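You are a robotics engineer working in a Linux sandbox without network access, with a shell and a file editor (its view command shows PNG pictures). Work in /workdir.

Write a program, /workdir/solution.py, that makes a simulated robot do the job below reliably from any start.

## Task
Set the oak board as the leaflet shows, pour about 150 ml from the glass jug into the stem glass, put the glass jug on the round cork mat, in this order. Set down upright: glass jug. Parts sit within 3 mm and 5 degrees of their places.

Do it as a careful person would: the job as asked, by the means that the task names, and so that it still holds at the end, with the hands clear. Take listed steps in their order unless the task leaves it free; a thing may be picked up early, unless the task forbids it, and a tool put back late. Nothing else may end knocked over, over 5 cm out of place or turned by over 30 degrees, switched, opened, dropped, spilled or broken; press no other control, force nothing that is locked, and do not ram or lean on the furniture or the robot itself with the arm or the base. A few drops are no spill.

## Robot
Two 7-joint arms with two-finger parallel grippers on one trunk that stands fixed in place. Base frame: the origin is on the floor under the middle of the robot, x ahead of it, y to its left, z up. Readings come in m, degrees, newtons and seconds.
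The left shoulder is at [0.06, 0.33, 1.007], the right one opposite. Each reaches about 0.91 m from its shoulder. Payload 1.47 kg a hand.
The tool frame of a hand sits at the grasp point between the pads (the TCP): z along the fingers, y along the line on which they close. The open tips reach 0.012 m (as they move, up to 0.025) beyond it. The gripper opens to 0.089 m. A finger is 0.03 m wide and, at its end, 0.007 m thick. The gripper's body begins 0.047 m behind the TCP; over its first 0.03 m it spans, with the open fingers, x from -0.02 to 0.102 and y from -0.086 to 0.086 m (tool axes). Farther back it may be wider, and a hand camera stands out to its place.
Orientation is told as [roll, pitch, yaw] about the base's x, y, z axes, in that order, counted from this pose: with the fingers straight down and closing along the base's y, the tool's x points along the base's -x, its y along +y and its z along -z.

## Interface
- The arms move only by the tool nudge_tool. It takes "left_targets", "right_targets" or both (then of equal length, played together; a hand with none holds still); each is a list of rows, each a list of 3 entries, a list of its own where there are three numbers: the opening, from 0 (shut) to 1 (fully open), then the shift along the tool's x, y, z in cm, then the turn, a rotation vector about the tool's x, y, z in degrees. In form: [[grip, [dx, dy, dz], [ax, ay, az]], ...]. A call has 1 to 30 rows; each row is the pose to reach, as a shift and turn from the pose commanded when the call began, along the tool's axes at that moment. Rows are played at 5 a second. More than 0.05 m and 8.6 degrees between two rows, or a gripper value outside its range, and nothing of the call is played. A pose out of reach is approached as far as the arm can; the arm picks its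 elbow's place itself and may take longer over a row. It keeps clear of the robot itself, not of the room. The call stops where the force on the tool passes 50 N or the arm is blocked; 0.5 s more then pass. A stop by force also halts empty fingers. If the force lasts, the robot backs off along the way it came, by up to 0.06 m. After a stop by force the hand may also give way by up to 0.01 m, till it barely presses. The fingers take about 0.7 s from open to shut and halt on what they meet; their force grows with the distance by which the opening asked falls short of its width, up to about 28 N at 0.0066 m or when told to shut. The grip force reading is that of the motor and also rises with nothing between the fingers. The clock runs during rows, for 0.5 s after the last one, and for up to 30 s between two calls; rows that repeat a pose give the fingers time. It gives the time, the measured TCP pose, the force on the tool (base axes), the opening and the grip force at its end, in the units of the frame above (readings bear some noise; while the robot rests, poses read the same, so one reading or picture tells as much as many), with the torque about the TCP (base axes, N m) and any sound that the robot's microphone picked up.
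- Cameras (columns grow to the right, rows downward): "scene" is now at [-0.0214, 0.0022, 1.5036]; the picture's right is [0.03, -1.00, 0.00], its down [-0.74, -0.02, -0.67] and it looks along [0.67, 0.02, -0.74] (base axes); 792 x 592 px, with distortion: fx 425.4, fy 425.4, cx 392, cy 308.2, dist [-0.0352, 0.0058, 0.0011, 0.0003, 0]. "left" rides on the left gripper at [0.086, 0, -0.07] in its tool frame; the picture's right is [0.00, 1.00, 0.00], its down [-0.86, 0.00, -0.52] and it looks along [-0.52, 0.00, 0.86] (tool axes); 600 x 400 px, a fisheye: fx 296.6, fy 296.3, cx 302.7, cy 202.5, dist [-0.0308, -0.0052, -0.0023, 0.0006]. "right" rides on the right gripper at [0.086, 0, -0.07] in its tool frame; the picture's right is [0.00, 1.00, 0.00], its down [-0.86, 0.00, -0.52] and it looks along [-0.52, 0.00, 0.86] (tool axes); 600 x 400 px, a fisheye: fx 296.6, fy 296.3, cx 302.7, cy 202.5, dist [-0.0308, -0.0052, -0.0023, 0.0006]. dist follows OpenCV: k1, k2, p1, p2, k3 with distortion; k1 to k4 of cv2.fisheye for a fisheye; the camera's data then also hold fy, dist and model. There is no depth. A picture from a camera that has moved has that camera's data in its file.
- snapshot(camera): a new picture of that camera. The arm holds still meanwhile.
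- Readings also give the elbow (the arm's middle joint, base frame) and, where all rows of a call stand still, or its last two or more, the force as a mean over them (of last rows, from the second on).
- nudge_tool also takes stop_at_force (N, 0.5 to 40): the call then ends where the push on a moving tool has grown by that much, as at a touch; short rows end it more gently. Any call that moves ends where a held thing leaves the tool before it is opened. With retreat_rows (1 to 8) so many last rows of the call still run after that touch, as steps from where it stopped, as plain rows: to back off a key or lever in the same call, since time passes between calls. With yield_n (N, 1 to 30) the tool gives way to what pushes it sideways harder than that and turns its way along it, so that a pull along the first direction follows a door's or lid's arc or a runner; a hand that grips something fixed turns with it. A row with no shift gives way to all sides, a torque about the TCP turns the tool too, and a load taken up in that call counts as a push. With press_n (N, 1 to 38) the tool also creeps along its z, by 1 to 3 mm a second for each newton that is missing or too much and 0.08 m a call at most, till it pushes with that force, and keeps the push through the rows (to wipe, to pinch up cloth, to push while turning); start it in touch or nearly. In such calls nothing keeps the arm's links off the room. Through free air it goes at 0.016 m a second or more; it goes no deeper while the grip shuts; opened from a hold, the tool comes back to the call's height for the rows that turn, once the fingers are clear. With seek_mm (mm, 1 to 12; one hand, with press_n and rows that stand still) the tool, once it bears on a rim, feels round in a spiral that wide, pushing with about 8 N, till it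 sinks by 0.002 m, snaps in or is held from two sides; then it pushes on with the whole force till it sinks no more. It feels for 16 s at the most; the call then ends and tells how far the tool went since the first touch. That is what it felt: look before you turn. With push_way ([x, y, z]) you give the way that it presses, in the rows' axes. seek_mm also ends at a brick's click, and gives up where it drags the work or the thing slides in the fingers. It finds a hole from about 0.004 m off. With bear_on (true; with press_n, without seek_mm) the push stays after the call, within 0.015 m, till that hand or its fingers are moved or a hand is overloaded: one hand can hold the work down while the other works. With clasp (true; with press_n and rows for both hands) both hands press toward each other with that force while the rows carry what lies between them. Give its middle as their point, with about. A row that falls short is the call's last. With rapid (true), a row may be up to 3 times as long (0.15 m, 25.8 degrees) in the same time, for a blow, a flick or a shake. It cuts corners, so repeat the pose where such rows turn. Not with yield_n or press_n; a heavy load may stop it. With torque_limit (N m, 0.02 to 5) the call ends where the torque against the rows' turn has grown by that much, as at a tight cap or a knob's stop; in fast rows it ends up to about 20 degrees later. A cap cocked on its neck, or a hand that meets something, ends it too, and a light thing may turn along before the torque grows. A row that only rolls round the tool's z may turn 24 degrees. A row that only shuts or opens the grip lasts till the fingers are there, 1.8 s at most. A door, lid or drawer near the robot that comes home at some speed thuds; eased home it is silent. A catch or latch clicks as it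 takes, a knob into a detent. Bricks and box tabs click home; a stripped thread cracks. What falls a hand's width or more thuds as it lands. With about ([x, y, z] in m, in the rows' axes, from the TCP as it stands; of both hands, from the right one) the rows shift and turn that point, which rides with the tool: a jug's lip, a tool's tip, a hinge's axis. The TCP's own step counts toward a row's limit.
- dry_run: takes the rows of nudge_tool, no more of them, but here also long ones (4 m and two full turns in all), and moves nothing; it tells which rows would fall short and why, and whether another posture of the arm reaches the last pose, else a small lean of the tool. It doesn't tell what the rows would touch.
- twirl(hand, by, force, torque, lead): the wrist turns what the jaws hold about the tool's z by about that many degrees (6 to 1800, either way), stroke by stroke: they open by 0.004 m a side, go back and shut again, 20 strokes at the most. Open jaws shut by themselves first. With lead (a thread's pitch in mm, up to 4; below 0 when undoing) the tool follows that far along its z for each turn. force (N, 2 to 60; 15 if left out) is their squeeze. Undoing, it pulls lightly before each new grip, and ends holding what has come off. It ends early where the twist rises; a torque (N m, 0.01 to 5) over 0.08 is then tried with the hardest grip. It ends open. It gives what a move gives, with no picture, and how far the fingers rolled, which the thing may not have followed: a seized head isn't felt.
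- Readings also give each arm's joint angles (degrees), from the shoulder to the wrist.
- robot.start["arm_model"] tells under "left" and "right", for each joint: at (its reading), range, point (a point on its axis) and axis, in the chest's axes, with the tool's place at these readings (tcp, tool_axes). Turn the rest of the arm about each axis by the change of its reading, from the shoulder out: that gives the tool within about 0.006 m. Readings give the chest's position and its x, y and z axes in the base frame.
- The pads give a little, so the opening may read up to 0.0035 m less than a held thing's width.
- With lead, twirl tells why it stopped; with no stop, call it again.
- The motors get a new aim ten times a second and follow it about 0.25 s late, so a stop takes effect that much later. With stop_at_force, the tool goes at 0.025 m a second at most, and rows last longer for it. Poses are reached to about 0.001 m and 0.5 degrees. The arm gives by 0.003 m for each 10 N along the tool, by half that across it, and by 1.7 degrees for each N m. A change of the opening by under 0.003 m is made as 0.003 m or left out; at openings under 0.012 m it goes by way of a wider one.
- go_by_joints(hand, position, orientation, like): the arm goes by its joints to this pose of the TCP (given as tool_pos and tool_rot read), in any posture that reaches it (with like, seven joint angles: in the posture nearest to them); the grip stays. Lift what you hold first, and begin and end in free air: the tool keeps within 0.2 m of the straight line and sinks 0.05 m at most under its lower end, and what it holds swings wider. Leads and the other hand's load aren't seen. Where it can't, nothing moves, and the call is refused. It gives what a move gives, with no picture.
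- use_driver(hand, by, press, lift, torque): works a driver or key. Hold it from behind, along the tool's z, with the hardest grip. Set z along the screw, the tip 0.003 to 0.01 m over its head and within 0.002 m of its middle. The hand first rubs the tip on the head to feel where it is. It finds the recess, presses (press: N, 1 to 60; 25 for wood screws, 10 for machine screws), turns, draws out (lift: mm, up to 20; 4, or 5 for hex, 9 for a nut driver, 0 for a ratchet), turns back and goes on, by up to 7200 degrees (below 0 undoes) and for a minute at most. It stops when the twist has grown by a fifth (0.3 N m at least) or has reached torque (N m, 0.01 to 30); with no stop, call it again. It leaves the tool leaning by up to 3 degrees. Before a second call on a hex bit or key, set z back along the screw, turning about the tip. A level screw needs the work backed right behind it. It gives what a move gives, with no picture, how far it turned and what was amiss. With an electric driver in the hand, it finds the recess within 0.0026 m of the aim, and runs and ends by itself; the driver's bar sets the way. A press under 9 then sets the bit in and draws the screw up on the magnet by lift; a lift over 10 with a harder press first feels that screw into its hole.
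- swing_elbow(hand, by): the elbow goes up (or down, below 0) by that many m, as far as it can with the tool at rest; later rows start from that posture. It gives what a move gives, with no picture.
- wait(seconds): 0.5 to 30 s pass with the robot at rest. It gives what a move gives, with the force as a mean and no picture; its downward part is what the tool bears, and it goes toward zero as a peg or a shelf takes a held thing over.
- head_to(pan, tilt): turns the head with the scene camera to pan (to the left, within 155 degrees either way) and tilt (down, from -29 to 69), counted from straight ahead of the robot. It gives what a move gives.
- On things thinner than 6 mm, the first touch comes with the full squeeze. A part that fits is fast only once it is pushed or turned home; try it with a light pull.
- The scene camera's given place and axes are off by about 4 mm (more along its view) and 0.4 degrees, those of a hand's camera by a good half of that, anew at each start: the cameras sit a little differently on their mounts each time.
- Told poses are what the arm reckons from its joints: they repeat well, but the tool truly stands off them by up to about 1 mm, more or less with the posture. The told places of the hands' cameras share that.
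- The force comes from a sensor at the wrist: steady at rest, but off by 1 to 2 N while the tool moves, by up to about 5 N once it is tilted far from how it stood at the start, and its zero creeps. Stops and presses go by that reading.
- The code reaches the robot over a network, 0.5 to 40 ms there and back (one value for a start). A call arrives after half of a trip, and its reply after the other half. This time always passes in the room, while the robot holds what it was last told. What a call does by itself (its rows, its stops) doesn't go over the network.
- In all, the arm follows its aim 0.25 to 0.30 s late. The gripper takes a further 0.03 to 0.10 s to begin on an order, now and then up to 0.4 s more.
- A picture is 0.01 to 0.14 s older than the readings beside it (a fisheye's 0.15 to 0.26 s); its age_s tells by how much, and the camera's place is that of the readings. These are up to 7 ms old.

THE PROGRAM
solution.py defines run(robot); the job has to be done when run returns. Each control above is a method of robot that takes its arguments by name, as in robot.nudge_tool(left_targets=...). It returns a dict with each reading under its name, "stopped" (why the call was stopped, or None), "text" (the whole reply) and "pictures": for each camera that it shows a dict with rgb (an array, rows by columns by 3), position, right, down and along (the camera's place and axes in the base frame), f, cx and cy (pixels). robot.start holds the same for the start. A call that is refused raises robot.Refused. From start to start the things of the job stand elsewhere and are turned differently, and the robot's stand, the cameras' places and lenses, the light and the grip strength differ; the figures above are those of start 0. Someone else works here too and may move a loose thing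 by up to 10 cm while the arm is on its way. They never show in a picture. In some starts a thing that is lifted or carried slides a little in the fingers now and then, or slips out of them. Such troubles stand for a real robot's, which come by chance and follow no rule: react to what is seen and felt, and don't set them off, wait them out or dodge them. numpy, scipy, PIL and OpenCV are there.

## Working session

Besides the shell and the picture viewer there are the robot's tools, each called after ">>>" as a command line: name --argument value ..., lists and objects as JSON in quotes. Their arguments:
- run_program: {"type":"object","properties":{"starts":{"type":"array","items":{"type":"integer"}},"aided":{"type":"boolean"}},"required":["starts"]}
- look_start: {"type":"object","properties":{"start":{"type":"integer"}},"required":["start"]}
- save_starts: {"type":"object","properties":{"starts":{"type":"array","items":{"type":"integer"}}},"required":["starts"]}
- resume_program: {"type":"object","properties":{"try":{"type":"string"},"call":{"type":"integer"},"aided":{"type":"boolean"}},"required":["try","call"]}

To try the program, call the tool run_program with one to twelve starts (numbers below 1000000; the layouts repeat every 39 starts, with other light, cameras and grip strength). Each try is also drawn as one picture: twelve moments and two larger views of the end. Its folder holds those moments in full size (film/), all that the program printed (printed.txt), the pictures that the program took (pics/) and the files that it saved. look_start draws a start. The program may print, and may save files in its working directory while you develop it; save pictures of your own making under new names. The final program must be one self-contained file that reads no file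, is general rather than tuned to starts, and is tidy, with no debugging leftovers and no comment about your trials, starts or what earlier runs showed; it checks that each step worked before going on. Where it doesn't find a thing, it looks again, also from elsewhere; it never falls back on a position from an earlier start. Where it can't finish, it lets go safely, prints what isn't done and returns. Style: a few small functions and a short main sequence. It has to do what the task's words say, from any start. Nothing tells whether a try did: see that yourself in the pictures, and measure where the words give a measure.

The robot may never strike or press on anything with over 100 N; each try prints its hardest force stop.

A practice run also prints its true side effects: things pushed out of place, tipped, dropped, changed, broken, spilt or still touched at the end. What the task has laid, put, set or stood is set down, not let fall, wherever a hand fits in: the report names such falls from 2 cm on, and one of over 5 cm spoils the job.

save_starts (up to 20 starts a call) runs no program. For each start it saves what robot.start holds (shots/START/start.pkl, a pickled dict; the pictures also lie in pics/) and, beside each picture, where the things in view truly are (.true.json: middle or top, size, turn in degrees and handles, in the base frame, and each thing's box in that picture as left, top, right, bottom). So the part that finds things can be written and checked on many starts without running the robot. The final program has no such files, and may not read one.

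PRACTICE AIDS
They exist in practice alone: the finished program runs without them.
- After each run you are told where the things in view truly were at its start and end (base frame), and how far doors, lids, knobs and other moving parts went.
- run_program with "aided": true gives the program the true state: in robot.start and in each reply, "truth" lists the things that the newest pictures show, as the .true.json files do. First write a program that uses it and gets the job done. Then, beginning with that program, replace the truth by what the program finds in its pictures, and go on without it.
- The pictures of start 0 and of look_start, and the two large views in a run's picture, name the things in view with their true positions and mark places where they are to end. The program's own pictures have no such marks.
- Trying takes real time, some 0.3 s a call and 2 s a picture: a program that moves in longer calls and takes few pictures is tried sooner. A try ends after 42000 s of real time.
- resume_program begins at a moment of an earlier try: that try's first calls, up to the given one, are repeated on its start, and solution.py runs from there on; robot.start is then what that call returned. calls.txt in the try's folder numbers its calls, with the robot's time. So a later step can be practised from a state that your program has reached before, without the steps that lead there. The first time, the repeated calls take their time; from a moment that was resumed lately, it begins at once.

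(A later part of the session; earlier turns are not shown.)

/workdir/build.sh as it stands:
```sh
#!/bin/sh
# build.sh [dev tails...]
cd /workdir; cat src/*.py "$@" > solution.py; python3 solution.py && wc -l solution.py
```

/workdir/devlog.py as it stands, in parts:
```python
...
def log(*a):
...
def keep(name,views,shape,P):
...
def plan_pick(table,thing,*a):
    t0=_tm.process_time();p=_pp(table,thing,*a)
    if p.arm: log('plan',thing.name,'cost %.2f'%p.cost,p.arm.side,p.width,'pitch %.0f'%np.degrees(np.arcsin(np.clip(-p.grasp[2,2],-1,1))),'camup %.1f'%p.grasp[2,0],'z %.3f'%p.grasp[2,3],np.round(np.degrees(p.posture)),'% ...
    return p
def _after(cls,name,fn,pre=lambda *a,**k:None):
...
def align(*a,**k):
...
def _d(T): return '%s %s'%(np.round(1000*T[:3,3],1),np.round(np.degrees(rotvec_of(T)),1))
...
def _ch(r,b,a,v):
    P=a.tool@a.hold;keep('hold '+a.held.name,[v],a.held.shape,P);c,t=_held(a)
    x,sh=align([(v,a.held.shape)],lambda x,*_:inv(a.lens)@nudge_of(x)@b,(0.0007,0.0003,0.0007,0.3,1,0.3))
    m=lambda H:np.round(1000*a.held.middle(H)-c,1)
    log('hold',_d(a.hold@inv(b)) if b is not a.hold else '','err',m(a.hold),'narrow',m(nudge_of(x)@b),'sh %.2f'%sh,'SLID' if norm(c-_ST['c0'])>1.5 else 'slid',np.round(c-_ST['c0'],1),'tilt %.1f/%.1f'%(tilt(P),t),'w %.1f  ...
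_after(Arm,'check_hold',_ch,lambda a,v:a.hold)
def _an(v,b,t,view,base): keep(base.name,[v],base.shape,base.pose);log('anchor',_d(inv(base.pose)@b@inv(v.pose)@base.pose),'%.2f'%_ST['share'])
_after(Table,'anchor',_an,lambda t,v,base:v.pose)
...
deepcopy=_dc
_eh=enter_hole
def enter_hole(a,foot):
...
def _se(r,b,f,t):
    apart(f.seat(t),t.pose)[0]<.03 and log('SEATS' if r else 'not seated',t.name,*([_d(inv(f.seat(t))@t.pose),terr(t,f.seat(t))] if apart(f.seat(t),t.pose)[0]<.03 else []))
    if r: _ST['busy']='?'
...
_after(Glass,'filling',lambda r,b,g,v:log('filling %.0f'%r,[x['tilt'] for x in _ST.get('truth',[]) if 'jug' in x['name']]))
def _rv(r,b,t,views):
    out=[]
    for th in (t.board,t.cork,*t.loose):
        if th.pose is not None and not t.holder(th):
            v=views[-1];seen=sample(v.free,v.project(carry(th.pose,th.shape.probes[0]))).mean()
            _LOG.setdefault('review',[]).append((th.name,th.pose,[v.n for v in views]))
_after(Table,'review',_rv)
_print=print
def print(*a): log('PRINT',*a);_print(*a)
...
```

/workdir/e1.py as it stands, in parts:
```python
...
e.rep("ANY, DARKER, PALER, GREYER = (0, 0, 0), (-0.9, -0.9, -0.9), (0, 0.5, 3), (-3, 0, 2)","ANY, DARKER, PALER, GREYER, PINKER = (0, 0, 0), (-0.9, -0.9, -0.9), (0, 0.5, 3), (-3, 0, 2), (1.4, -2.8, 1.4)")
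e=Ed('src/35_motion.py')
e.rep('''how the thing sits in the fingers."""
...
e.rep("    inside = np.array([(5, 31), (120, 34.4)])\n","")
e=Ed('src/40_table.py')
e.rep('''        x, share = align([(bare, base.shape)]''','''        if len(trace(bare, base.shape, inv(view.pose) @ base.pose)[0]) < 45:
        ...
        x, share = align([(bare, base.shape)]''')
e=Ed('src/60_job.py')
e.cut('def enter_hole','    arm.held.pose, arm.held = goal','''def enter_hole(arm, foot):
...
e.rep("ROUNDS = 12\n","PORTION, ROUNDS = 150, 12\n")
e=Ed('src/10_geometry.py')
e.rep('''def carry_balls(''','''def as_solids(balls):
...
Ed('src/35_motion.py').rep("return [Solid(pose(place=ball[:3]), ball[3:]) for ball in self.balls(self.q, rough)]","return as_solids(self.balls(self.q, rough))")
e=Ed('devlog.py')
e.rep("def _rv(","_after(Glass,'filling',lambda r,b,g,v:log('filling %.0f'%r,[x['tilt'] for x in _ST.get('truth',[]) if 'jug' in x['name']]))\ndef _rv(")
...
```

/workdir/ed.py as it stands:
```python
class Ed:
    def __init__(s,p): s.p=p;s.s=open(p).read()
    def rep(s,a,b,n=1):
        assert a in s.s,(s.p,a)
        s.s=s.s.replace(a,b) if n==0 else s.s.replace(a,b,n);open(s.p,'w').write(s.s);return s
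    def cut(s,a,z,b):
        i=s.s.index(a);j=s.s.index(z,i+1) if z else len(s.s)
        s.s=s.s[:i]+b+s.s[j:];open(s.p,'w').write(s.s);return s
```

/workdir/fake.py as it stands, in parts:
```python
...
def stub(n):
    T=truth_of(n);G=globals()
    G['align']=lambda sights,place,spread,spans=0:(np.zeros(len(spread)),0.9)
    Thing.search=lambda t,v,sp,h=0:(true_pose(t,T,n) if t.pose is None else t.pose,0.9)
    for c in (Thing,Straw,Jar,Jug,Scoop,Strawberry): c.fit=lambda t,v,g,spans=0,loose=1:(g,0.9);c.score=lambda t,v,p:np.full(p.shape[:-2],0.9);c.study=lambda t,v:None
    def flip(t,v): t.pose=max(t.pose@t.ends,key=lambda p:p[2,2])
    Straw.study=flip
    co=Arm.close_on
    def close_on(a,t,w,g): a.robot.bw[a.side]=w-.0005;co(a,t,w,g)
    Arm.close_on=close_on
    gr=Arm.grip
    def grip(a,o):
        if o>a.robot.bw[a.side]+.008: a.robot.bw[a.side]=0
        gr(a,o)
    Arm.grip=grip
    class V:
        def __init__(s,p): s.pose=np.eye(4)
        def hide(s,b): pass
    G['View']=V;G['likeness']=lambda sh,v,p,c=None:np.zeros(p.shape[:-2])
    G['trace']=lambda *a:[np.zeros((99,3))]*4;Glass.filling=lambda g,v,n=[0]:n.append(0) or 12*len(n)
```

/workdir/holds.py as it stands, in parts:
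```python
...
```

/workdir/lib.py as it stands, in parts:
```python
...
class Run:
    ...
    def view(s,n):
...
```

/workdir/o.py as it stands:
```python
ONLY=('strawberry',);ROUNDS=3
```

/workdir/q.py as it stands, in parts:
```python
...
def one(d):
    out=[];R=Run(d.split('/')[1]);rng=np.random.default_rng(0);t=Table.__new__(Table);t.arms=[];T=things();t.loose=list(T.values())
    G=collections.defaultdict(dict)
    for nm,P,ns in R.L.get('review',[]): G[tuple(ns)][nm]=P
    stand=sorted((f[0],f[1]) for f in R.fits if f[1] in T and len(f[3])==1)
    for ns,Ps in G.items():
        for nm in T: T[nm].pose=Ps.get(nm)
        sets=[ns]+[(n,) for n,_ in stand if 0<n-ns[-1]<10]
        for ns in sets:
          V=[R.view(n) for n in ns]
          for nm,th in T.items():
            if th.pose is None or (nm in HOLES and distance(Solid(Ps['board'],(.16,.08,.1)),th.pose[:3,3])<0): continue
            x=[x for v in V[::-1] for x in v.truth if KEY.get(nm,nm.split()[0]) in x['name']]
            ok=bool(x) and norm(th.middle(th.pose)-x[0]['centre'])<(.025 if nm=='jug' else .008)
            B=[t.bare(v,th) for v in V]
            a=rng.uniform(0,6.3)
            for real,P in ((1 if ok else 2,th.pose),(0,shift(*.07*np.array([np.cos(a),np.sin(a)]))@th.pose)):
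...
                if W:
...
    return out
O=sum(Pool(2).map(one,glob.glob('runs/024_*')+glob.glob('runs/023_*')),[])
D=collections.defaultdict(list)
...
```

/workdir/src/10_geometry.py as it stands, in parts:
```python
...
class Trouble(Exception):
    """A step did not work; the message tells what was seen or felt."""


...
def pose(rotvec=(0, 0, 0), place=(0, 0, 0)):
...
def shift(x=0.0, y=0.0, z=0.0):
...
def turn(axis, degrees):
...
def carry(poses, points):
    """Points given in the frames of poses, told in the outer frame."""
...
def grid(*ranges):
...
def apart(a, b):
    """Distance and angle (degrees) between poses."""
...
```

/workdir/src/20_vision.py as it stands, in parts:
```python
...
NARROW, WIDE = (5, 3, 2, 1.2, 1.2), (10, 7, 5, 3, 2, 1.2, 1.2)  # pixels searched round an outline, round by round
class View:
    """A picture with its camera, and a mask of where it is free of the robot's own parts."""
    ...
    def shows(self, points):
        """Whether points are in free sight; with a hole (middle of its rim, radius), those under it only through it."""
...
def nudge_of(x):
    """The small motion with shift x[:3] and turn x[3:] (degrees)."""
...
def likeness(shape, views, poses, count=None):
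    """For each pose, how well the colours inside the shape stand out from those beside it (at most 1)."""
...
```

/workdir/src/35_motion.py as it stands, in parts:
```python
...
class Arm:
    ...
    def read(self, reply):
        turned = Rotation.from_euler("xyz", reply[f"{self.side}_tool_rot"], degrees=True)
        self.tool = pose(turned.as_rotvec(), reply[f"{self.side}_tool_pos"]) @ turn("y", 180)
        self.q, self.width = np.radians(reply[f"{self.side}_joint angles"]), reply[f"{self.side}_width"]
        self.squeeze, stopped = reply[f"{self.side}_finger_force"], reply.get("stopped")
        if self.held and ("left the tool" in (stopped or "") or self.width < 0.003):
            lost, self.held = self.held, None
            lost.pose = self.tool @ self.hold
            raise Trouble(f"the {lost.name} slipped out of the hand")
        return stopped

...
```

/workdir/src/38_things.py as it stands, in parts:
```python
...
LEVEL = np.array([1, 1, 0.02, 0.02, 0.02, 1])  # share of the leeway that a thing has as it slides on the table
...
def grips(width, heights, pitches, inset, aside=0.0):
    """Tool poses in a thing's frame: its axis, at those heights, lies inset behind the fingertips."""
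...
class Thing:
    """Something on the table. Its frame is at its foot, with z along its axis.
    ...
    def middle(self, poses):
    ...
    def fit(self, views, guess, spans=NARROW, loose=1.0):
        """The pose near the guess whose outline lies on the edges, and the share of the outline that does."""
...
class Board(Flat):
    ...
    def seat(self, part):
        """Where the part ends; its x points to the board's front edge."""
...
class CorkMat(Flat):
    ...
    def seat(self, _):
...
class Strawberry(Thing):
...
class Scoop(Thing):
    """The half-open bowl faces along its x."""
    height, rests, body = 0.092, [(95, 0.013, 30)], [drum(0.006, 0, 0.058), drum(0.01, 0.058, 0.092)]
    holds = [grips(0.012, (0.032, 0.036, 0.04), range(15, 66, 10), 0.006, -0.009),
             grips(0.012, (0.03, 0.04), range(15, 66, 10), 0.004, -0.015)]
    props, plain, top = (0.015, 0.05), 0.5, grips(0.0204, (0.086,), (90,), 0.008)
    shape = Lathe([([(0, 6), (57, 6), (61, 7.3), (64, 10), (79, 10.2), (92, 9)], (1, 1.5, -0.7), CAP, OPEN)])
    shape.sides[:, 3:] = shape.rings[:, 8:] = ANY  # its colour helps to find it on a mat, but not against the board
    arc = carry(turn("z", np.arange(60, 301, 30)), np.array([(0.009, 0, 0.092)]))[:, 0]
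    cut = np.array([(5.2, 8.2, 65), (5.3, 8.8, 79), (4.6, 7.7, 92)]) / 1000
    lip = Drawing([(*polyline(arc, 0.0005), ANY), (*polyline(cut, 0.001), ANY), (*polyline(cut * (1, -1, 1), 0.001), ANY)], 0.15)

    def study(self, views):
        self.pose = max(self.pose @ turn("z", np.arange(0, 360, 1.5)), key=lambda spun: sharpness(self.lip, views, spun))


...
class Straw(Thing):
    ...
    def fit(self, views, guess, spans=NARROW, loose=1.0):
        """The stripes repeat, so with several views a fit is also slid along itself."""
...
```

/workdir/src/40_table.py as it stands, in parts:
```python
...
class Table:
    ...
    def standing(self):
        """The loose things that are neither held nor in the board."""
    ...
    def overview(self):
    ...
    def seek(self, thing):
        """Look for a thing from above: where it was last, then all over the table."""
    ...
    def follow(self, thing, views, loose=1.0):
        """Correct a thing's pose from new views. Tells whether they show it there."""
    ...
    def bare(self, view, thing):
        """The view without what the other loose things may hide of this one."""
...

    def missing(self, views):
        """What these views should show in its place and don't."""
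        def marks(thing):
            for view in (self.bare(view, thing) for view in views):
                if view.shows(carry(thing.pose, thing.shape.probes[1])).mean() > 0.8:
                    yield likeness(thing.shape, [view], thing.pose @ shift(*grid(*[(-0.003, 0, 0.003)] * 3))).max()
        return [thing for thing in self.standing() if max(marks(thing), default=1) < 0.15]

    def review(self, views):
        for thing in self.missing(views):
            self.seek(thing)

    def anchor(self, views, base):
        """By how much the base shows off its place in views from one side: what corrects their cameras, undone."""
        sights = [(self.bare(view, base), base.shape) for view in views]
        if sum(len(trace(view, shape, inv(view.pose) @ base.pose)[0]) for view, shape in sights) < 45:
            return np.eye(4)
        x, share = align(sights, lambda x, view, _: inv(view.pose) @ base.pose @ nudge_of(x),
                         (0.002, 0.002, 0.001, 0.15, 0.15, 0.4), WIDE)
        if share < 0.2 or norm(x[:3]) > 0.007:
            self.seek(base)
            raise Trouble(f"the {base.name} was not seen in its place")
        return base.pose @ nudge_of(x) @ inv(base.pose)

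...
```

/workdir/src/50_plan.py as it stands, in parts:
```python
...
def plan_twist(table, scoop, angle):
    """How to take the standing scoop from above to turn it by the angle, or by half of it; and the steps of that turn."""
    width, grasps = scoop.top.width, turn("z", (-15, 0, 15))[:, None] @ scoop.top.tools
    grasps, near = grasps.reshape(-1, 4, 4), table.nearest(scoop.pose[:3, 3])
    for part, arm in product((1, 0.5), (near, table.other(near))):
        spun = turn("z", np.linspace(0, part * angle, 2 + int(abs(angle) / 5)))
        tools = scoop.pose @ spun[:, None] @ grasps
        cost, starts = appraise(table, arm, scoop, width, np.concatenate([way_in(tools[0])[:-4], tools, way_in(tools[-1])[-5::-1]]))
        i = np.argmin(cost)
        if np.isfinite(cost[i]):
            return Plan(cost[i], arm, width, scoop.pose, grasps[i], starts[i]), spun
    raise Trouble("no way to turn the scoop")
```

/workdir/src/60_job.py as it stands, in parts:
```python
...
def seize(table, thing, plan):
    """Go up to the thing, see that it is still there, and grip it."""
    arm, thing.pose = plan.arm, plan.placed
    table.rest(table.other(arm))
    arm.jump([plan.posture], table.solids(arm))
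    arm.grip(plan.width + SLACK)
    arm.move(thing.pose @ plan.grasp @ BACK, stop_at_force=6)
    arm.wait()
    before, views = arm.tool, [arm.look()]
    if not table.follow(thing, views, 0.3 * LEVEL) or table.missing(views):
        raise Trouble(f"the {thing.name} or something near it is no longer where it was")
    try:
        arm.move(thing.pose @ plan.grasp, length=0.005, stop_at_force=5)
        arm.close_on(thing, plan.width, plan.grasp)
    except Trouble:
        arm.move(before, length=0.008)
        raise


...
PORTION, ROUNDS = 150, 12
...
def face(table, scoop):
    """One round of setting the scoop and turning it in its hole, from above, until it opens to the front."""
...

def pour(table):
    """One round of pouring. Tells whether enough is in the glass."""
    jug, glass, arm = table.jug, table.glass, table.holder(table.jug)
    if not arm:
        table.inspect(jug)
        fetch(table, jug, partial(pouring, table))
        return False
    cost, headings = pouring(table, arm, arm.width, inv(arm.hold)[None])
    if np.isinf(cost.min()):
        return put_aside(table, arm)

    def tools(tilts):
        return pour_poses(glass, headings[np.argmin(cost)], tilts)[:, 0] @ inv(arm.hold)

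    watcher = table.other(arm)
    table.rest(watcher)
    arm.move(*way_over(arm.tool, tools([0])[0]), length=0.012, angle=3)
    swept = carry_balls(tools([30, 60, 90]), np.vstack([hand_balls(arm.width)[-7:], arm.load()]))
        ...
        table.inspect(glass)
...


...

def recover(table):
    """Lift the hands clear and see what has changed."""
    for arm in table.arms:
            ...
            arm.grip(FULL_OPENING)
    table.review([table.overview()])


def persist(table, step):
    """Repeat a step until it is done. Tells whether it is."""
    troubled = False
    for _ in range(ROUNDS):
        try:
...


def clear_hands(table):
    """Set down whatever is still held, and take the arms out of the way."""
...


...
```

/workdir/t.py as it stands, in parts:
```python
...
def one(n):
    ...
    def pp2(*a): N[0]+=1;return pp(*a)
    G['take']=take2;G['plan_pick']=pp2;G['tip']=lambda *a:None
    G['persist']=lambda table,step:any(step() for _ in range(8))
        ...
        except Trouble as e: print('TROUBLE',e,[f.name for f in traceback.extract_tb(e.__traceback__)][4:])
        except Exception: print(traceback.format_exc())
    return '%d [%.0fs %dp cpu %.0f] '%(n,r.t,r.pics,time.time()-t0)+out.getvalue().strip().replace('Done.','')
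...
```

```bash
cd /workdir && python3 - <<'E'
from ed import Ed
e=Ed('q.py')
e.rep('''                m=[likeness(th.shape,[v],P@shift(*grid(*[(-.003,0,.003)]*3))).max() for v in B if v.shows(carry(P,th.shape.probes[1])).mean()>.8]
                if m: out.append((nm,real,max(m),d[14:],ns[-1]))
''','''                W=[v for v in B if v.shows(carry(P,th.shape.probes[1])).mean()>.8 and norm(v.pose[:3,3]-th.middle(P))<.45]
                if W:
                    Q,s=Thing.fit(th,W,P,NARROW,.5*LEVEL);out.append((nm,real,s+likeness(th.shape,W,Q),d[14:],ns[-1]))
''').rep("glob.glob('runs/024_*')","glob.glob('runs/024_*')+glob.glob('runs/023_*')")
E
OMP_NUM_THREADS=1 python3 q.py
```

```text
('chia jar', 0) 45 [0.07 0.19 0.35]
('chia jar', 1) 58 0.55@10:235 0.66@1:181 0.67@2:154 0.68@31:95
('glass', 0) 15 [0.14 0.18 0.32]
('glass', 1) 14 0.27@3:88 0.54@0:298 0.60@10:48 0.70@10:553
('glass', 2) 2 [0.   0.05 0.07]
('goji dish', 0) 67 [0.09 0.15 0.23]
('goji dish', 1) 86 0.56@15:41 0.87@10:45 0.90@22:153 0.95@8:261
('green straw', 0) 20 [0.01 0.2  0.72]
('green straw', 1) 22 0.40@5:79 0.81@15:79 0.86@32:315 0.94@21:84
('hemp jar', 0) 39 [0.04 0.16 0.25]
('hemp jar', 1) 48 0.49@16:38 0.62@22:100 0.62@31:101 0.62@10:39
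('jug', 0) 26 [-0.07  0.14  0.23]
('jug', 1) 31 0.55@2:353 0.72@2:309 0.75@3:88 0.82@3:157
('red straw', 0) 25 [0.   0.03 0.56]
('red straw', 1) 28 0.90@5:79 0.90@15:133 0.97@1:470 1.08@32:344
('scoop', 0) 152 [0.12 0.43 0.63]
('scoop', 1) 155 0.40@32:38 0.70@2:323 0.74@2:353 0.76@31:286
('scoop', 2) 10 [0.47 0.78 1.07]
('sesame jar', 0) 16 [0.1  0.15 0.22]
('sesame jar', 1) 26 0.67@5:44 0.67@16:44 0.67@0:46 0.69@1:75
('strawberry', 0) 98 [0.   0.   0.02]
('strawberry', 1) 120 0.59@32:203 0.63@5:91 0.68@5:79 0.69@16:90
('strawberry', 2) 4 [0.17 0.43 0.53]
```

```bash
cd /workdir && python3 - <<'E'
from ed import Ed
Ed('src/10_geometry.py').rep('''    """A step did not work; the message tells what was seen or felt."""
''','''    """A step did not work. The message tells what was seen or felt; stray is a thing that has to be looked for."""

    def __init__(self, message, stray=None):
        super().__init__(message)
        self.stray = stray
''')
Ed('src/35_motion.py').rep('slipped out of the hand")','slipped out of the hand", lost)')
e=Ed('src/40_table.py')
e.cut('    def missing(self, views):','    def anchor(','''    def review(self, views):
        """Check that the loose things which these views show from near by are still in their places."""
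        for thing in self.standing():
            near = [self.bare(view, thing) for view in views if apart(view.pose, thing.pose)[0] < 0.45]
            near = [view for view in near if view.shows(carry(thing.pose, thing.shape.probes[1])).mean() > 0.8]
            if near:
                placed, share = Thing.fit(thing, near, thing.pose, loose=0.5 * LEVEL)
                if share + likeness(thing.shape, near, placed) < 0.35:
                    raise Trouble(f"the {thing.name} is no longer where it was", thing)

''')
e.rep('''            self.seek(base)
            raise Trouble(f"the {base.name} was not seen in its place")''','''            raise Trouble(f"the {base.name} was not seen in its place", base)''')
e.rep('"""By how much the base shows off its place in views from one side: what corrects their cameras, undone."""','"""The motion by which the base shows off its place in views of one hand: the error of that hand."""')
e=Ed('src/60_job.py')
e.rep('''    if not table.follow(thing, views, 0.3 * LEVEL) or table.missing(views):
        raise Trouble(f"the {thing.name} or something near it is no longer where it was")
''','''    if not table.follow(thing, views, 0.3 * LEVEL):
        raise Trouble(f"the {thing.name} is no longer where it was", thing)
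    table.review(views)
''')
e.rep('''def recover(table):
    """Lift the hands clear and see what has changed."""''','''def recover(table, stray):
    """Lift the hands clear, and look for what has strayed."""''').rep("    table.review([table.overview()])\n","    if stray:\n        table.seek(stray)\n")
e.cut('    troubled = False\n    for _','def clear_hands','''    last = None
    for _ in range(ROUNDS):
        try:
            if last:
                recover(table, getattr(last, "stray", None))
            if step():
                return True
            last = None
        except (Trouble, table.robot.Refused) as trouble:
            print(f"Trouble: {trouble}")
            last = trouble
    return False


''')
e=Ed('devlog.py')
e.cut("def _an(v,b,t,view,base)","_eh=enter_hole",'''def _an(r,b,t,views,base): keep(base.name,views[-1:],base.shape,r@base.pose);log('anchor',len(views),_d(inv(base.pose)@r@base.pose),'%.2f'%_ST['share'])
_after(Table,'anchor',_an)
def _dc(v):
    w=View.__new__(View);w.__dict__.update(v.__dict__);w.slot=None;return w
copy=_dc
_after(Arm,'wait',lambda r,b,a,*_:sys._getframe(2).f_code.co_name=='close_on' and log('squeeze asked %.1f got %.1f F %.1f'%(1000*a.opening,1000*a.width,a.squeeze)))
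import sys
_pt=plan_twist
def plan_twist(t,s,a): r=_pt(t,s,a);log('TWIST %.1f'%a,'cost %.1f'%r[0].cost,r[0].arm.side);return r
_ps=persist
def persist(t,step):
    r=_ps(t,step);nm=getattr(step,'func',step).__name__+' '+' '.join(x.name for x in getattr(step,'args',())[1:2])
    log('STEP',nm,r)
    if not r: print('FAILED',nm);_ps(t,partial(clear_hands,t))
    return True
''')
e.cut("def _rv(r,b,t,views)","_print=print","")
e.rep("    if p.arm: log('plan'","    if p.arm and a[0] is thing.pose: log('plan'")
e.cut("    x,sh=align([(v,a.held.shape)]","    m=lambda H","")
e.rep("'narrow',m(nudge_of(x)@b),'sh %.2f'%sh,","'sh %.2f'%_ST['share'] if b is not a.hold else '',")
e.rep("    apart(f.seat(t),t.pose)[0]<.03 and log(","    if sys._getframe(2).f_code.co_name!='put': return\n    apart(f.seat(t),t.pose)[0]<.03 and log(")
Ed('only.py').rep("def pour(table)","_face0=face\ndef face(table,s): return _face0(table,s) if 'scoop' in ONLY else True\ndef pour(table)")
e=Ed('fake.py');e.rep("def __init__(s,p): s.pose=np.eye(4)","def __init__(s,p): s.pose=np.eye(4);s.free=np.zeros(1)\n        def shows(s,p): return np.ones(1)")
Ed('t.py').rep("G['tip']=lambda *a:None","G['tip']=lambda *a:True")
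E
time python3 t.py 0 2 10 15 16 32
```

```text
0 [26s 7p cpu 2] Traceback (most recent call last):
  File "/workdir/t.py", line 22, in one
    try: run(r)
         ~~~^^^
  File "/workdir/src/60_job.py", line 234, in run
    while job and persist(table, next(iter(job.values()))):
                  ~~~~~~~^^^^^^^^^^^^^^^^^^^^^^^^^^^^^^^^^
  File "/workdir/t.py", line 13, in <lambda>
    G['persist']=lambda table,step:any(step() for _ in range(8))
                                   ~~~^^^^^^^^^^^^^^^^^^^^^^^^^^
  File "/workdir/t.py", line 13, in <genexpr>
    G['persist']=lambda table,step:any(step() for _ in range(8))
                                       ~~~~^^
  File "/workdir/src/40_table.py", line 123, in survey
    if not self.find(thing, *where.get(thing, ([above] + close[side], sides[side], 0.33))):
           ~~~~~~~~~^^^^^^^^^^^^^^^^^^^^^^^^^^^^^^^^^^^^^^^^^^^^^^^^^^^^^^^^^^^^^^^^^^^^^^
  File "/workdir/src/40_table.py", line 75, in find
    placed, share = thing.search(views, self.spots(centre, radius, thing, 0.008 if thing in self.loose else 0.012), hunches)
                    ~~~~~~~~~~~~^^^^^^^^^^^^^^^^^^^^^^^^^^^^^^^^^^^^^^^^^^^^^^^^^^^^^^^^^^^^^^^^^^^^^^^^^^^^^^^^^^^^^^^^^^^^
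  File "/workdir/src/38_things.py", line 182, in search
    return max((self.fit(views, guess) for guess in guesses), key=lambda fit: sharpness(self.shape, views, fit[0]))
  File "/workdir/src/38_things.py", line 182, in <lambda>
    return max((self.fit(views, guess) for guess in guesses), key=lambda fit: sharpness(self.shape, views, fit[0]))
                                                                              ~~~~~~~~~^^^^^^^^^^^^^^^^^^^^^^^^^^^
  File "/workdir/src/20_vision.py", line 137, in sharpness
    strength = np.concatenate([edge_strength(view, *trace(view, shape, inv(view.pose) @ placed)[1:], np.zeros(1)) for view in views])
                               ~~~~~~~~~~~~~^^^^^^^^^^^^^^^^^^^^^^^^^^^^^^^^^^^^^^^^^^^^^^^^^^^^^^^^^^^^^^^^^^^^^
  File "/workdir/src/20_vision.py", line 64, in edge_strength
    along = normals[..., ::-1] * (1, -1)
            ~~~~~~~~~~~~~~~~~~~^~~~~~~~~
ValueError: operands could not be broadcast together with shapes (99,3) (2,)
2 [29s 7p cpu 2] Traceback (most recent call last):
  File "/workdir/t.py", line 22, in one
    try: run(r)
         ~~~^^^
  File "/workdir/src/60_job.py", line 234, in run
    while job and persist(table, next(iter(job.values()))):
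                  ~~~~~~~^^^^^^^^^^^^^^^^^^^^^^^^^^^^^^^^^
  File "/workdir/t.py", line 13, in <lambda>
    G['persist']=lambda table,step:any(step() for _ in range(8))
                                   ~~~^^^^^^^^^^^^^^^^^^^^^^^^^^
  File "/workdir/t.py", line 13, in <genexpr>
    G['persist']=lambda table,step:any(step() for _ in range(8))
                                       ~~~~^^
  File "/workdir/src/40_table.py", line 123, in survey
    if not self.find(thing, *where.get(thing, ([above] + close[side], sides[side], 0.33))):
           ~~~~~~~~~^^^^^^^^^^^^^^^^^^^^^^^^^^^^^^^^^^^^^^^^^^^^^^^^^^^^^^^^^^^^^^^^^^^^^^
  File "/workdir/src/40_table.py", line 75, in find
    placed, share = thing.search(views, self.spots(centre, radius, thing, 0.008 if thing in self.loose else 0.012), hunches)
                    ~~~~~~~~~~~~^^^^^^^^^^^^^^^^^^^^^^^^^^^^^^^^^^^^^^^^^^^^^^^^^^^^^^^^^^^^^^^^^^^^^^^^^^^^^^^^^^^^^^^^^^^^
  File "/workdir/src/38_things.py", line 182, in search
    return max((self.fit(views, guess) for guess in guesses), key=lambda fit: sharpness(self.shape, views, fit[0]))
  File "/workdir/src/38_things.py", line 182, in <lambda>
    return max((self.fit(views, guess) for guess in guesses), key=lambda fit: sharpness(self.shape, views, fit[0]))
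                                                                              ~~~~~~~~~^^^^^^^^^^^^^^^^^^^^^^^^^^^
  File "/workdir/src/20_vision.py", line 137, in sharpness
    strength = np.concatenate([edge_strength(view, *trace(view, shape, inv(view.pose) @ placed)[1:], np.zeros(1)) for view in views])
                               ~~~~~~~~~~~~~^^^^^^^^^^^^^^^^^^^^^^^^^^^^^^^^^^^^^^^^^^^^^^^^^^^^^^^^^^^^^^^^^^^^^
  File "/workdir/src/20_vision.py", line 64, in edge_strength
    along = normals[..., ::-1] * (1, -1)
            ~~~~~~~~~~~~~~~~~~~^~~~~~~~~
ValueError: operands could not be broadcast together with shapes (99,3) (2,)
10 [25s 7p cpu 2] Traceback (most recent call last):
  File "/workdir/t.py", line 22, in one
    try: run(r)
         ~~~^^^
  File "/workdir/src/60_job.py", line 234, in run
    while job and persist(table, next(iter(job.values()))):
                  ~~~~~~~^^^^^^^^^^^^^^^^^^^^^^^^^^^^^^^^^
  File "/workdir/t.py", line 13, in <lambda>
    G['persist']=lambda table,step:any(step() for _ in range(8))
                                   ~~~^^^^^^^^^^^^^^^^^^^^^^^^^^
  File "/workdir/t.py", line 13, in <genexpr>
    G['persist']=lambda table,step:any(step() for _ in range(8))
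                                       ~~~~^^
  File "/workdir/src/40_table.py", line 123, in survey
    if not self.find(thing, *where.get(thing, ([above] + close[side], sides[side], 0.33))):
           ~~~~~~~~~^^^^^^^^^^^^^^^^^^^^^^^^^^^^^^^^^^^^^^^^^^^^^^^^^^^^^^^^^^^^^^^^^^^^^^
  File "/workdir/src/40_table.py", line 75, in find
    placed, share = thing.search(views, self.spots(centre, radius, thing, 0.008 if thing in self.loose else 0.012), hunches)
                    ~~~~~~~~~~~~^^^^^^^^^^^^^^^^^^^^^^^^^^^^^^^^^^^^^^^^^^^^^^^^^^^^^^^^^^^^^^^^^^^^^^^^^^^^^^^^^^^^^^^^^^^^
  File "/workdir/src/38_things.py", line 182, in search
    return max((self.fit(views, guess) for guess in guesses), key=lambda fit: sharpness(self.shape, views, fit[0]))
  File "/workdir/src/38_things.py", line 182, in <lambda>
    return max((self.fit(views, guess) for guess in guesses), key=lambda fit: sharpness(self.shape, views, fit[0]))
                                                                              ~~~~~~~~~^^^^^^^^^^^^^^^^^^^^^^^^^^^
  File "/workdir/src/20_vision.py", line 137, in sharpness
    strength = np.concatenate([edge_strength(view, *trace(view, shape, inv(view.pose) @ placed)[1:], np.zeros(1)) for view in views])
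                               ~~~~~~~~~~~~~^^^^^^^^^^^^^^^^^^^^^^^^^^^^^^^^^^^^^^^^^^^^^^^^^^^^^^^^^^^^^^^^^^^^^
  File "/workdir/src/20_vision.py", line 64, in edge_strength
    along = normals[..., ::-1] * (1, -1)
            ~~~~~~~~~~~~~~~~~~~^~~~~~~~~
ValueError: operands could not be broadcast together with shapes (99,3) (2,)
15 [22s 7p cpu 2] Traceback (most recent call last):
  File "/workdir/t.py", line 22, in one
    try: run(r)
         ~~~^^^
  File "/workdir/src/60_job.py", line 234, in run
    while job and persist(table, next(iter(job.values()))):
                  ~~~~~~~^^^^^^^^^^^^^^^^^^^^^^^^^^^^^^^^^
  File "/workdir/t.py", line 13, in <lambda>
    G['persist']=lambda table,step:any(step() for _ in range(8))
                                   ~~~^^^^^^^^^^^^^^^^^^^^^^^^^^
  File "/workdir/t.py", line 13, in <genexpr>
    G['persist']=lambda table,step:any(step() for _ in range(8))
                                       ~~~~^^
  File "/workdir/src/40_table.py", line 123, in survey
    if not self.find(thing, *where.get(thing, ([above] + close[side], sides[side], 0.33))):
           ~~~~~~~~~^^^^^^^^^^^^^^^^^^^^^^^^^^^^^^^^^^^^^^^^^^^^^^^^^^^^^^^^^^^^^^^^^^^^^^
  File "/workdir/src/40_table.py", line 75, in find
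    placed, share = thing.search(views, self.spots(centre, radius, thing, 0.008 if thing in self.loose else 0.012), hunches)
                    ~~~~~~~~~~~~^^^^^^^^^^^^^^^^^^^^^^^^^^^^^^^^^^^^^^^^^^^^^^^^^^^^^^^^^^^^^^^^^^^^^^^^^^^^^^^^^^^^^^^^^^^^
  File "/workdir/src/38_things.py", line 182, in search
    return max((self.fit(views, guess) for guess in guesses), key=lambda fit: sharpness(self.shape, views, fit[0]))
  File "/workdir/src/38_things.py", line 182, in <lambda>
    return max((self.fit(views, guess) for guess in guesses), key=lambda fit: sharpness(self.shape, views, fit[0]))
                                                                              ~~~~~~~~~^^^^^^^^^^^^^^^^^^^^^^^^^^^
  File "/workdir/src/20_vision.py", line 137, in sharpness
    strength = np.concatenate([edge_strength(view, *trace(view, shape, inv(view.pose) @ placed)[1:], np.zeros(1)) for view in views])
                               ~~~~~~~~~~~~~^^^^^^^^^^^^^^^^^^^^^^^^^^^^^^^^^^^^^^^^^^^^^^^^^^^^^^^^^^^^^^^^^^^^^
  File "/workdir/src/20_vision.py", line 64, in edge_strength
    along = normals[..., ::-1] * (1, -1)
            ~~~~~~~~~~~~~~~~~~~^~~~~~~~~
ValueError: operands could not be broadcast together with shapes (99,3) (2,)
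16 [23s 7p cpu 1] Traceback (most recent call last):
  File "/workdir/t.py", line 22, in one
    try: run(r)
         ~~~^^^
  File "/workdir/src/60_job.py", line 234, in run
    while job and persist(table, next(iter(job.values()))):
                  ~~~~~~~^^^^^^^^^^^^^^^^^^^^^^^^^^^^^^^^^
  File "/workdir/t.py", line 13, in <lambda>
    G['persist']=lambda table,step:any(step() for _ in range(8))
                                   ~~~^^^^^^^^^^^^^^^^^^^^^^^^^^
  File "/workdir/t.py", line 13, in <genexpr>
    G['persist']=lambda table,step:any(step() for _ in range(8))
                                       ~~~~^^
  File "/workdir/src/40_table.py", line 123, in survey
    if not self.find(thing, *where.get(thing, ([above] + close[side], sides[side], 0.33))):
           ~~~~~~~~~^^^^^^^^^^^^^^^^^^^^^^^^^^^^^^^^^^^^^^^^^^^^^^^^^^^^^^^^^^^^^^^^^^^^^^
  File "/workdir/src/40_table.py", line 75, in find
    placed, share = thing.search(views, self.spots(centre, radius, thing, 0.008 if thing in self.loose else 0.012), hunches)
                    ~~~~~~~~~~~~^^^^^^^^^^^^^^^^^^^^^^^^^^^^^^^^^^^^^^^^^^^^^^^^^^^^^^^^^^^^^^^^^^^^^^^^^^^^^^^^^^^^^^^^^^^^
  File "/workdir/src/38_things.py", line 182, in search
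    return max((self.fit(views, guess) for guess in guesses), key=lambda fit: sharpness(self.shape, views, fit[0]))
  File "/workdir/src/38_things.py", line 182, in <lambda>
    return max((self.fit(views, guess) for guess in guesses), key=lambda fit: sharpness(self.shape, views, fit[0]))
                                                                              ~~~~~~~~~^^^^^^^^^^^^^^^^^^^^^^^^^^^
  File "/workdir/src/20_vision.py", line 137, in sharpness
    strength = np.concatenate([edge_strength(view, *trace(view, shape, inv(view.pose) @ placed)[1:], np.zeros(1)) for view in views])
                               ~~~~~~~~~~~~~^^^^^^^^^^^^^^^^^^^^^^^^^^^^^^^^^^^^^^^^^^^^^^^^^^^^^^^^^^^^^^^^^^^^^
  File "/workdir/src/20_vision.py", line 64, in edge_strength
    along = normals[..., ::-1] * (1, -1)
            ~~~~~~~~~~~~~~~~~~~^~~~~~~~~
ValueError: operands could not be broadcast together with shapes (99,3) (2,)
32 [22s 7p cpu 2] Traceback (most recent call last):
  File "/workdir/t.py", line 22, in one
    try: run(r)
         ~~~^^^
  File "/workdir/src/60_job.py", line 234, in run
    while job and persist(table, next(iter(job.values()))):
                  ~~~~~~~^^^^^^^^^^^^^^^^^^^^^^^^^^^^^^^^^
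  File "/workdir/t.py", line 13, in <lambda>
    G['persist']=lambda table,step:any(step() for _ in range(8))
                                   ~~~^^^^^^^^^^^^^^^^^^^^^^^^^^
  File "/workdir/t.py", line 13, in <genexpr>
    G['persist']=lambda table,step:any(step() for _ in range(8))
                                       ~~~~^^
  File "/workdir/src/40_table.py", line 123, in survey
    if not self.find(thing, *where.get(thing, ([above] + close[side], sides[side], 0.33))):
           ~~~~~~~~~^^^^^^^^^^^^^^^^^^^^^^^^^^^^^^^^^^^^^^^^^^^^^^^^^^^^^^^^^^^^^^^^^^^^^^
  File "/workdir/src/40_table.py", line 75, in find
    placed, share = thing.search(views, self.spots(centre, radius, thing, 0.008 if thing in self.loose else 0.012), hunches)
                    ~~~~~~~~~~~~^^^^^^^^^^^^^^^^^^^^^^^^^^^^^^^^^^^^^^^^^^^^^^^^^^^^^^^^^^^^^^^^^^^^^^^^^^^^^^^^^^^^^^^^^^^^
  File "/workdir/src/38_things.py", line 182, in search
    return max((self.fit(views, guess) for guess in guesses), key=lambda fit: sharpness(self.shape, views, fit[0]))
  File "/workdir/src/38_things.py", line 182, in <lambda>
    return max((self.fit(views, guess) for guess in guesses), key=lambda fit: sharpness(self.shape, views, fit[0]))
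                                                                              ~~~~~~~~~^^^^^^^^^^^^^^^^^^^^^^^^^^^
  File "/workdir/src/20_vision.py", line 137, in sharpness
    strength = np.concatenate([edge_strength(view, *trace(view, shape, inv(view.pose) @ placed)[1:], np.zeros(1)) for view in views])
                               ~~~~~~~~~~~~~^^^^^^^^^^^^^^^^^^^^^^^^^^^^^^^^^^^^^^^^^^^^^^^^^^^^^^^^^^^^^^^^^^^^^
  File "/workdir/src/20_vision.py", line 64, in edge_strength
    along = normals[..., ::-1] * (1, -1)
            ~~~~~~~~~~~~~~~~~~~^~~~~~~~~
ValueError: operands could not be broadcast together with shapes (99,3) (2,)
real	0m6.593s
user	0m11.602s
sys	0m0.650s
```

```bash
cd /workdir && python3 - <<'E'
from ed import Ed
Ed('fake.py').rep("    Thing.search=lambda","    Thing.search=Strawberry.search=lambda")
Ed('t.py').rep("except Exception: print(traceback.format_exc())","except Exception as e: print('CRASH',repr(e)[:100],[(f.name,f.lineno) for f in traceback.extract_tb(e.__traceback__)][-3:])")
E
time python3 t.py 0 2 10 15 16 32 2>&1 | cut -c1-260 | head -20
```

```text
0 [799s 127p cpu 51] ses:r1.2 hem:r1.3 chi:r1.2 goj:r1.2 str:r4.0 sco:r1.3 gla:l2.7* red:l3.0 gre:l1.4 jug(4):l2.9* jug:l5.9 
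2 [411s 72p cpu 27] ses:r1.2 hem:r1.3 chi:r1.3 goj:r1.2 str:l3.9 sco:r1.3 TROUBLE no way to turn the scoop ['face', 'plan_twist']
10 [702s 120p cpu 44] ses:r1.2 hem:r1.3 chi:r1.2 goj:r1.2 str:r3.4 sco:r1.3 gla:l3.0* red:l3.0 gre:l1.6 jug:l2.7 
15 [774s 127p cpu 51] ses:r1.2 hem:r1.2 chi:r1.2 goj:r1.2 str:r3.4 sco:r1.3 gla:l1.3 red:l2.9 gre:l1.5 jug(3):l1.6 jug:l2.9 
16 [726s 120p cpu 48] ses:r1.2 hem:r1.3 chi:r1.2 goj:r1.2 str:r3.5 sco:r1.3 gla:l2.8 red:r3.0 gre:l1.5 jug:l2.7 
32 [797s 127p cpu 67] ses:r1.2 hem:r1.2 chi:r1.2 goj:r1.3 str:r3.4 sco:r1.3 gla:l1.4 red:l1.9 gre:l3.0 jug(18):l1.7 jug:r2.9 
real	2m50.782s
user	4m44.314s
sys	0m4.476s
```

```bash
cd /workdir && python3 - <<'E'
from ed import Ed
e=Ed('src/50_plan.py')
e.rep('''    """How to take the standing scoop from above to turn it by the angle, or by half of it; and the steps of that turn."""
    width, grasps = scoop.top.width, turn("z", (-15, 0, 15))[:, None] @ scoop.top.tools
''','''    """How to take the standing scoop by the sides of its bowl and turn it by the angle, or a part of it; and the steps of that."""
    width, grasps = scoop.top.width, turn("z", (-15, 0, 15, 165, 180, 195))[:, None] @ scoop.top.tools
''').rep("product((1, 0.5),","product((1, 0.5, 0.25),")
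Ed('src/38_things.py').rep("grips(0.0204, (0.086,), (90,), 0.008)","grips(0.0204, (0.084,), range(45, 91, 15), 0.007)")
E
ONLY=scoop python3 t.py 2>&1 | cut -c1-160 | sed 's/\[[0-9]*s [0-9]*p cpu [0-9]*\]//' | tr '\n' '|'
```

```text
0  sco:r1.3 |1  sco:r1.3 |2  sco:r1.3 |3  sco:r1.3 |4  sco:r1.3 |5  sco:r1.3 |6  sco:r1.3 |7  sco:r1.3 |8  sco:r1.3 |9  sco:r1.3 |10  sco:r1.3 |11  sco:r1.3 |12  sco:r1.3 |13  sco:r1.2 |14  sco:r1.3 |15  sco:r1.3 |16  sco:r1.3 |17  sco:r1.3 |18  sco:r1.4 |19  sco:r1.3 |20  sco:r1.3 |21  sco:r1.3 |22  sco:r1.3 |23  sco:r1.3 |24  sco:r1.3 |25  sco:r1.3 |26  sco:r1.3 |27  sco:r1.3 |28  sco:r1.3 |29  sco:r1.3 |30  sco:r1.3 |31  sco:r1.3 |32  sco:r1.3 |33  sco:r1.3 |34  sco:r1.3 |35  sco:r1.3 |36  sco:r1.3 |37  sco:r1.3 |38  sco:r1.3 |
```

```bash
cd /workdir && echo "ROUNDS=6" > o.py; ./build.sh o.py devlog.py
```

```text
1605 solution.py
```

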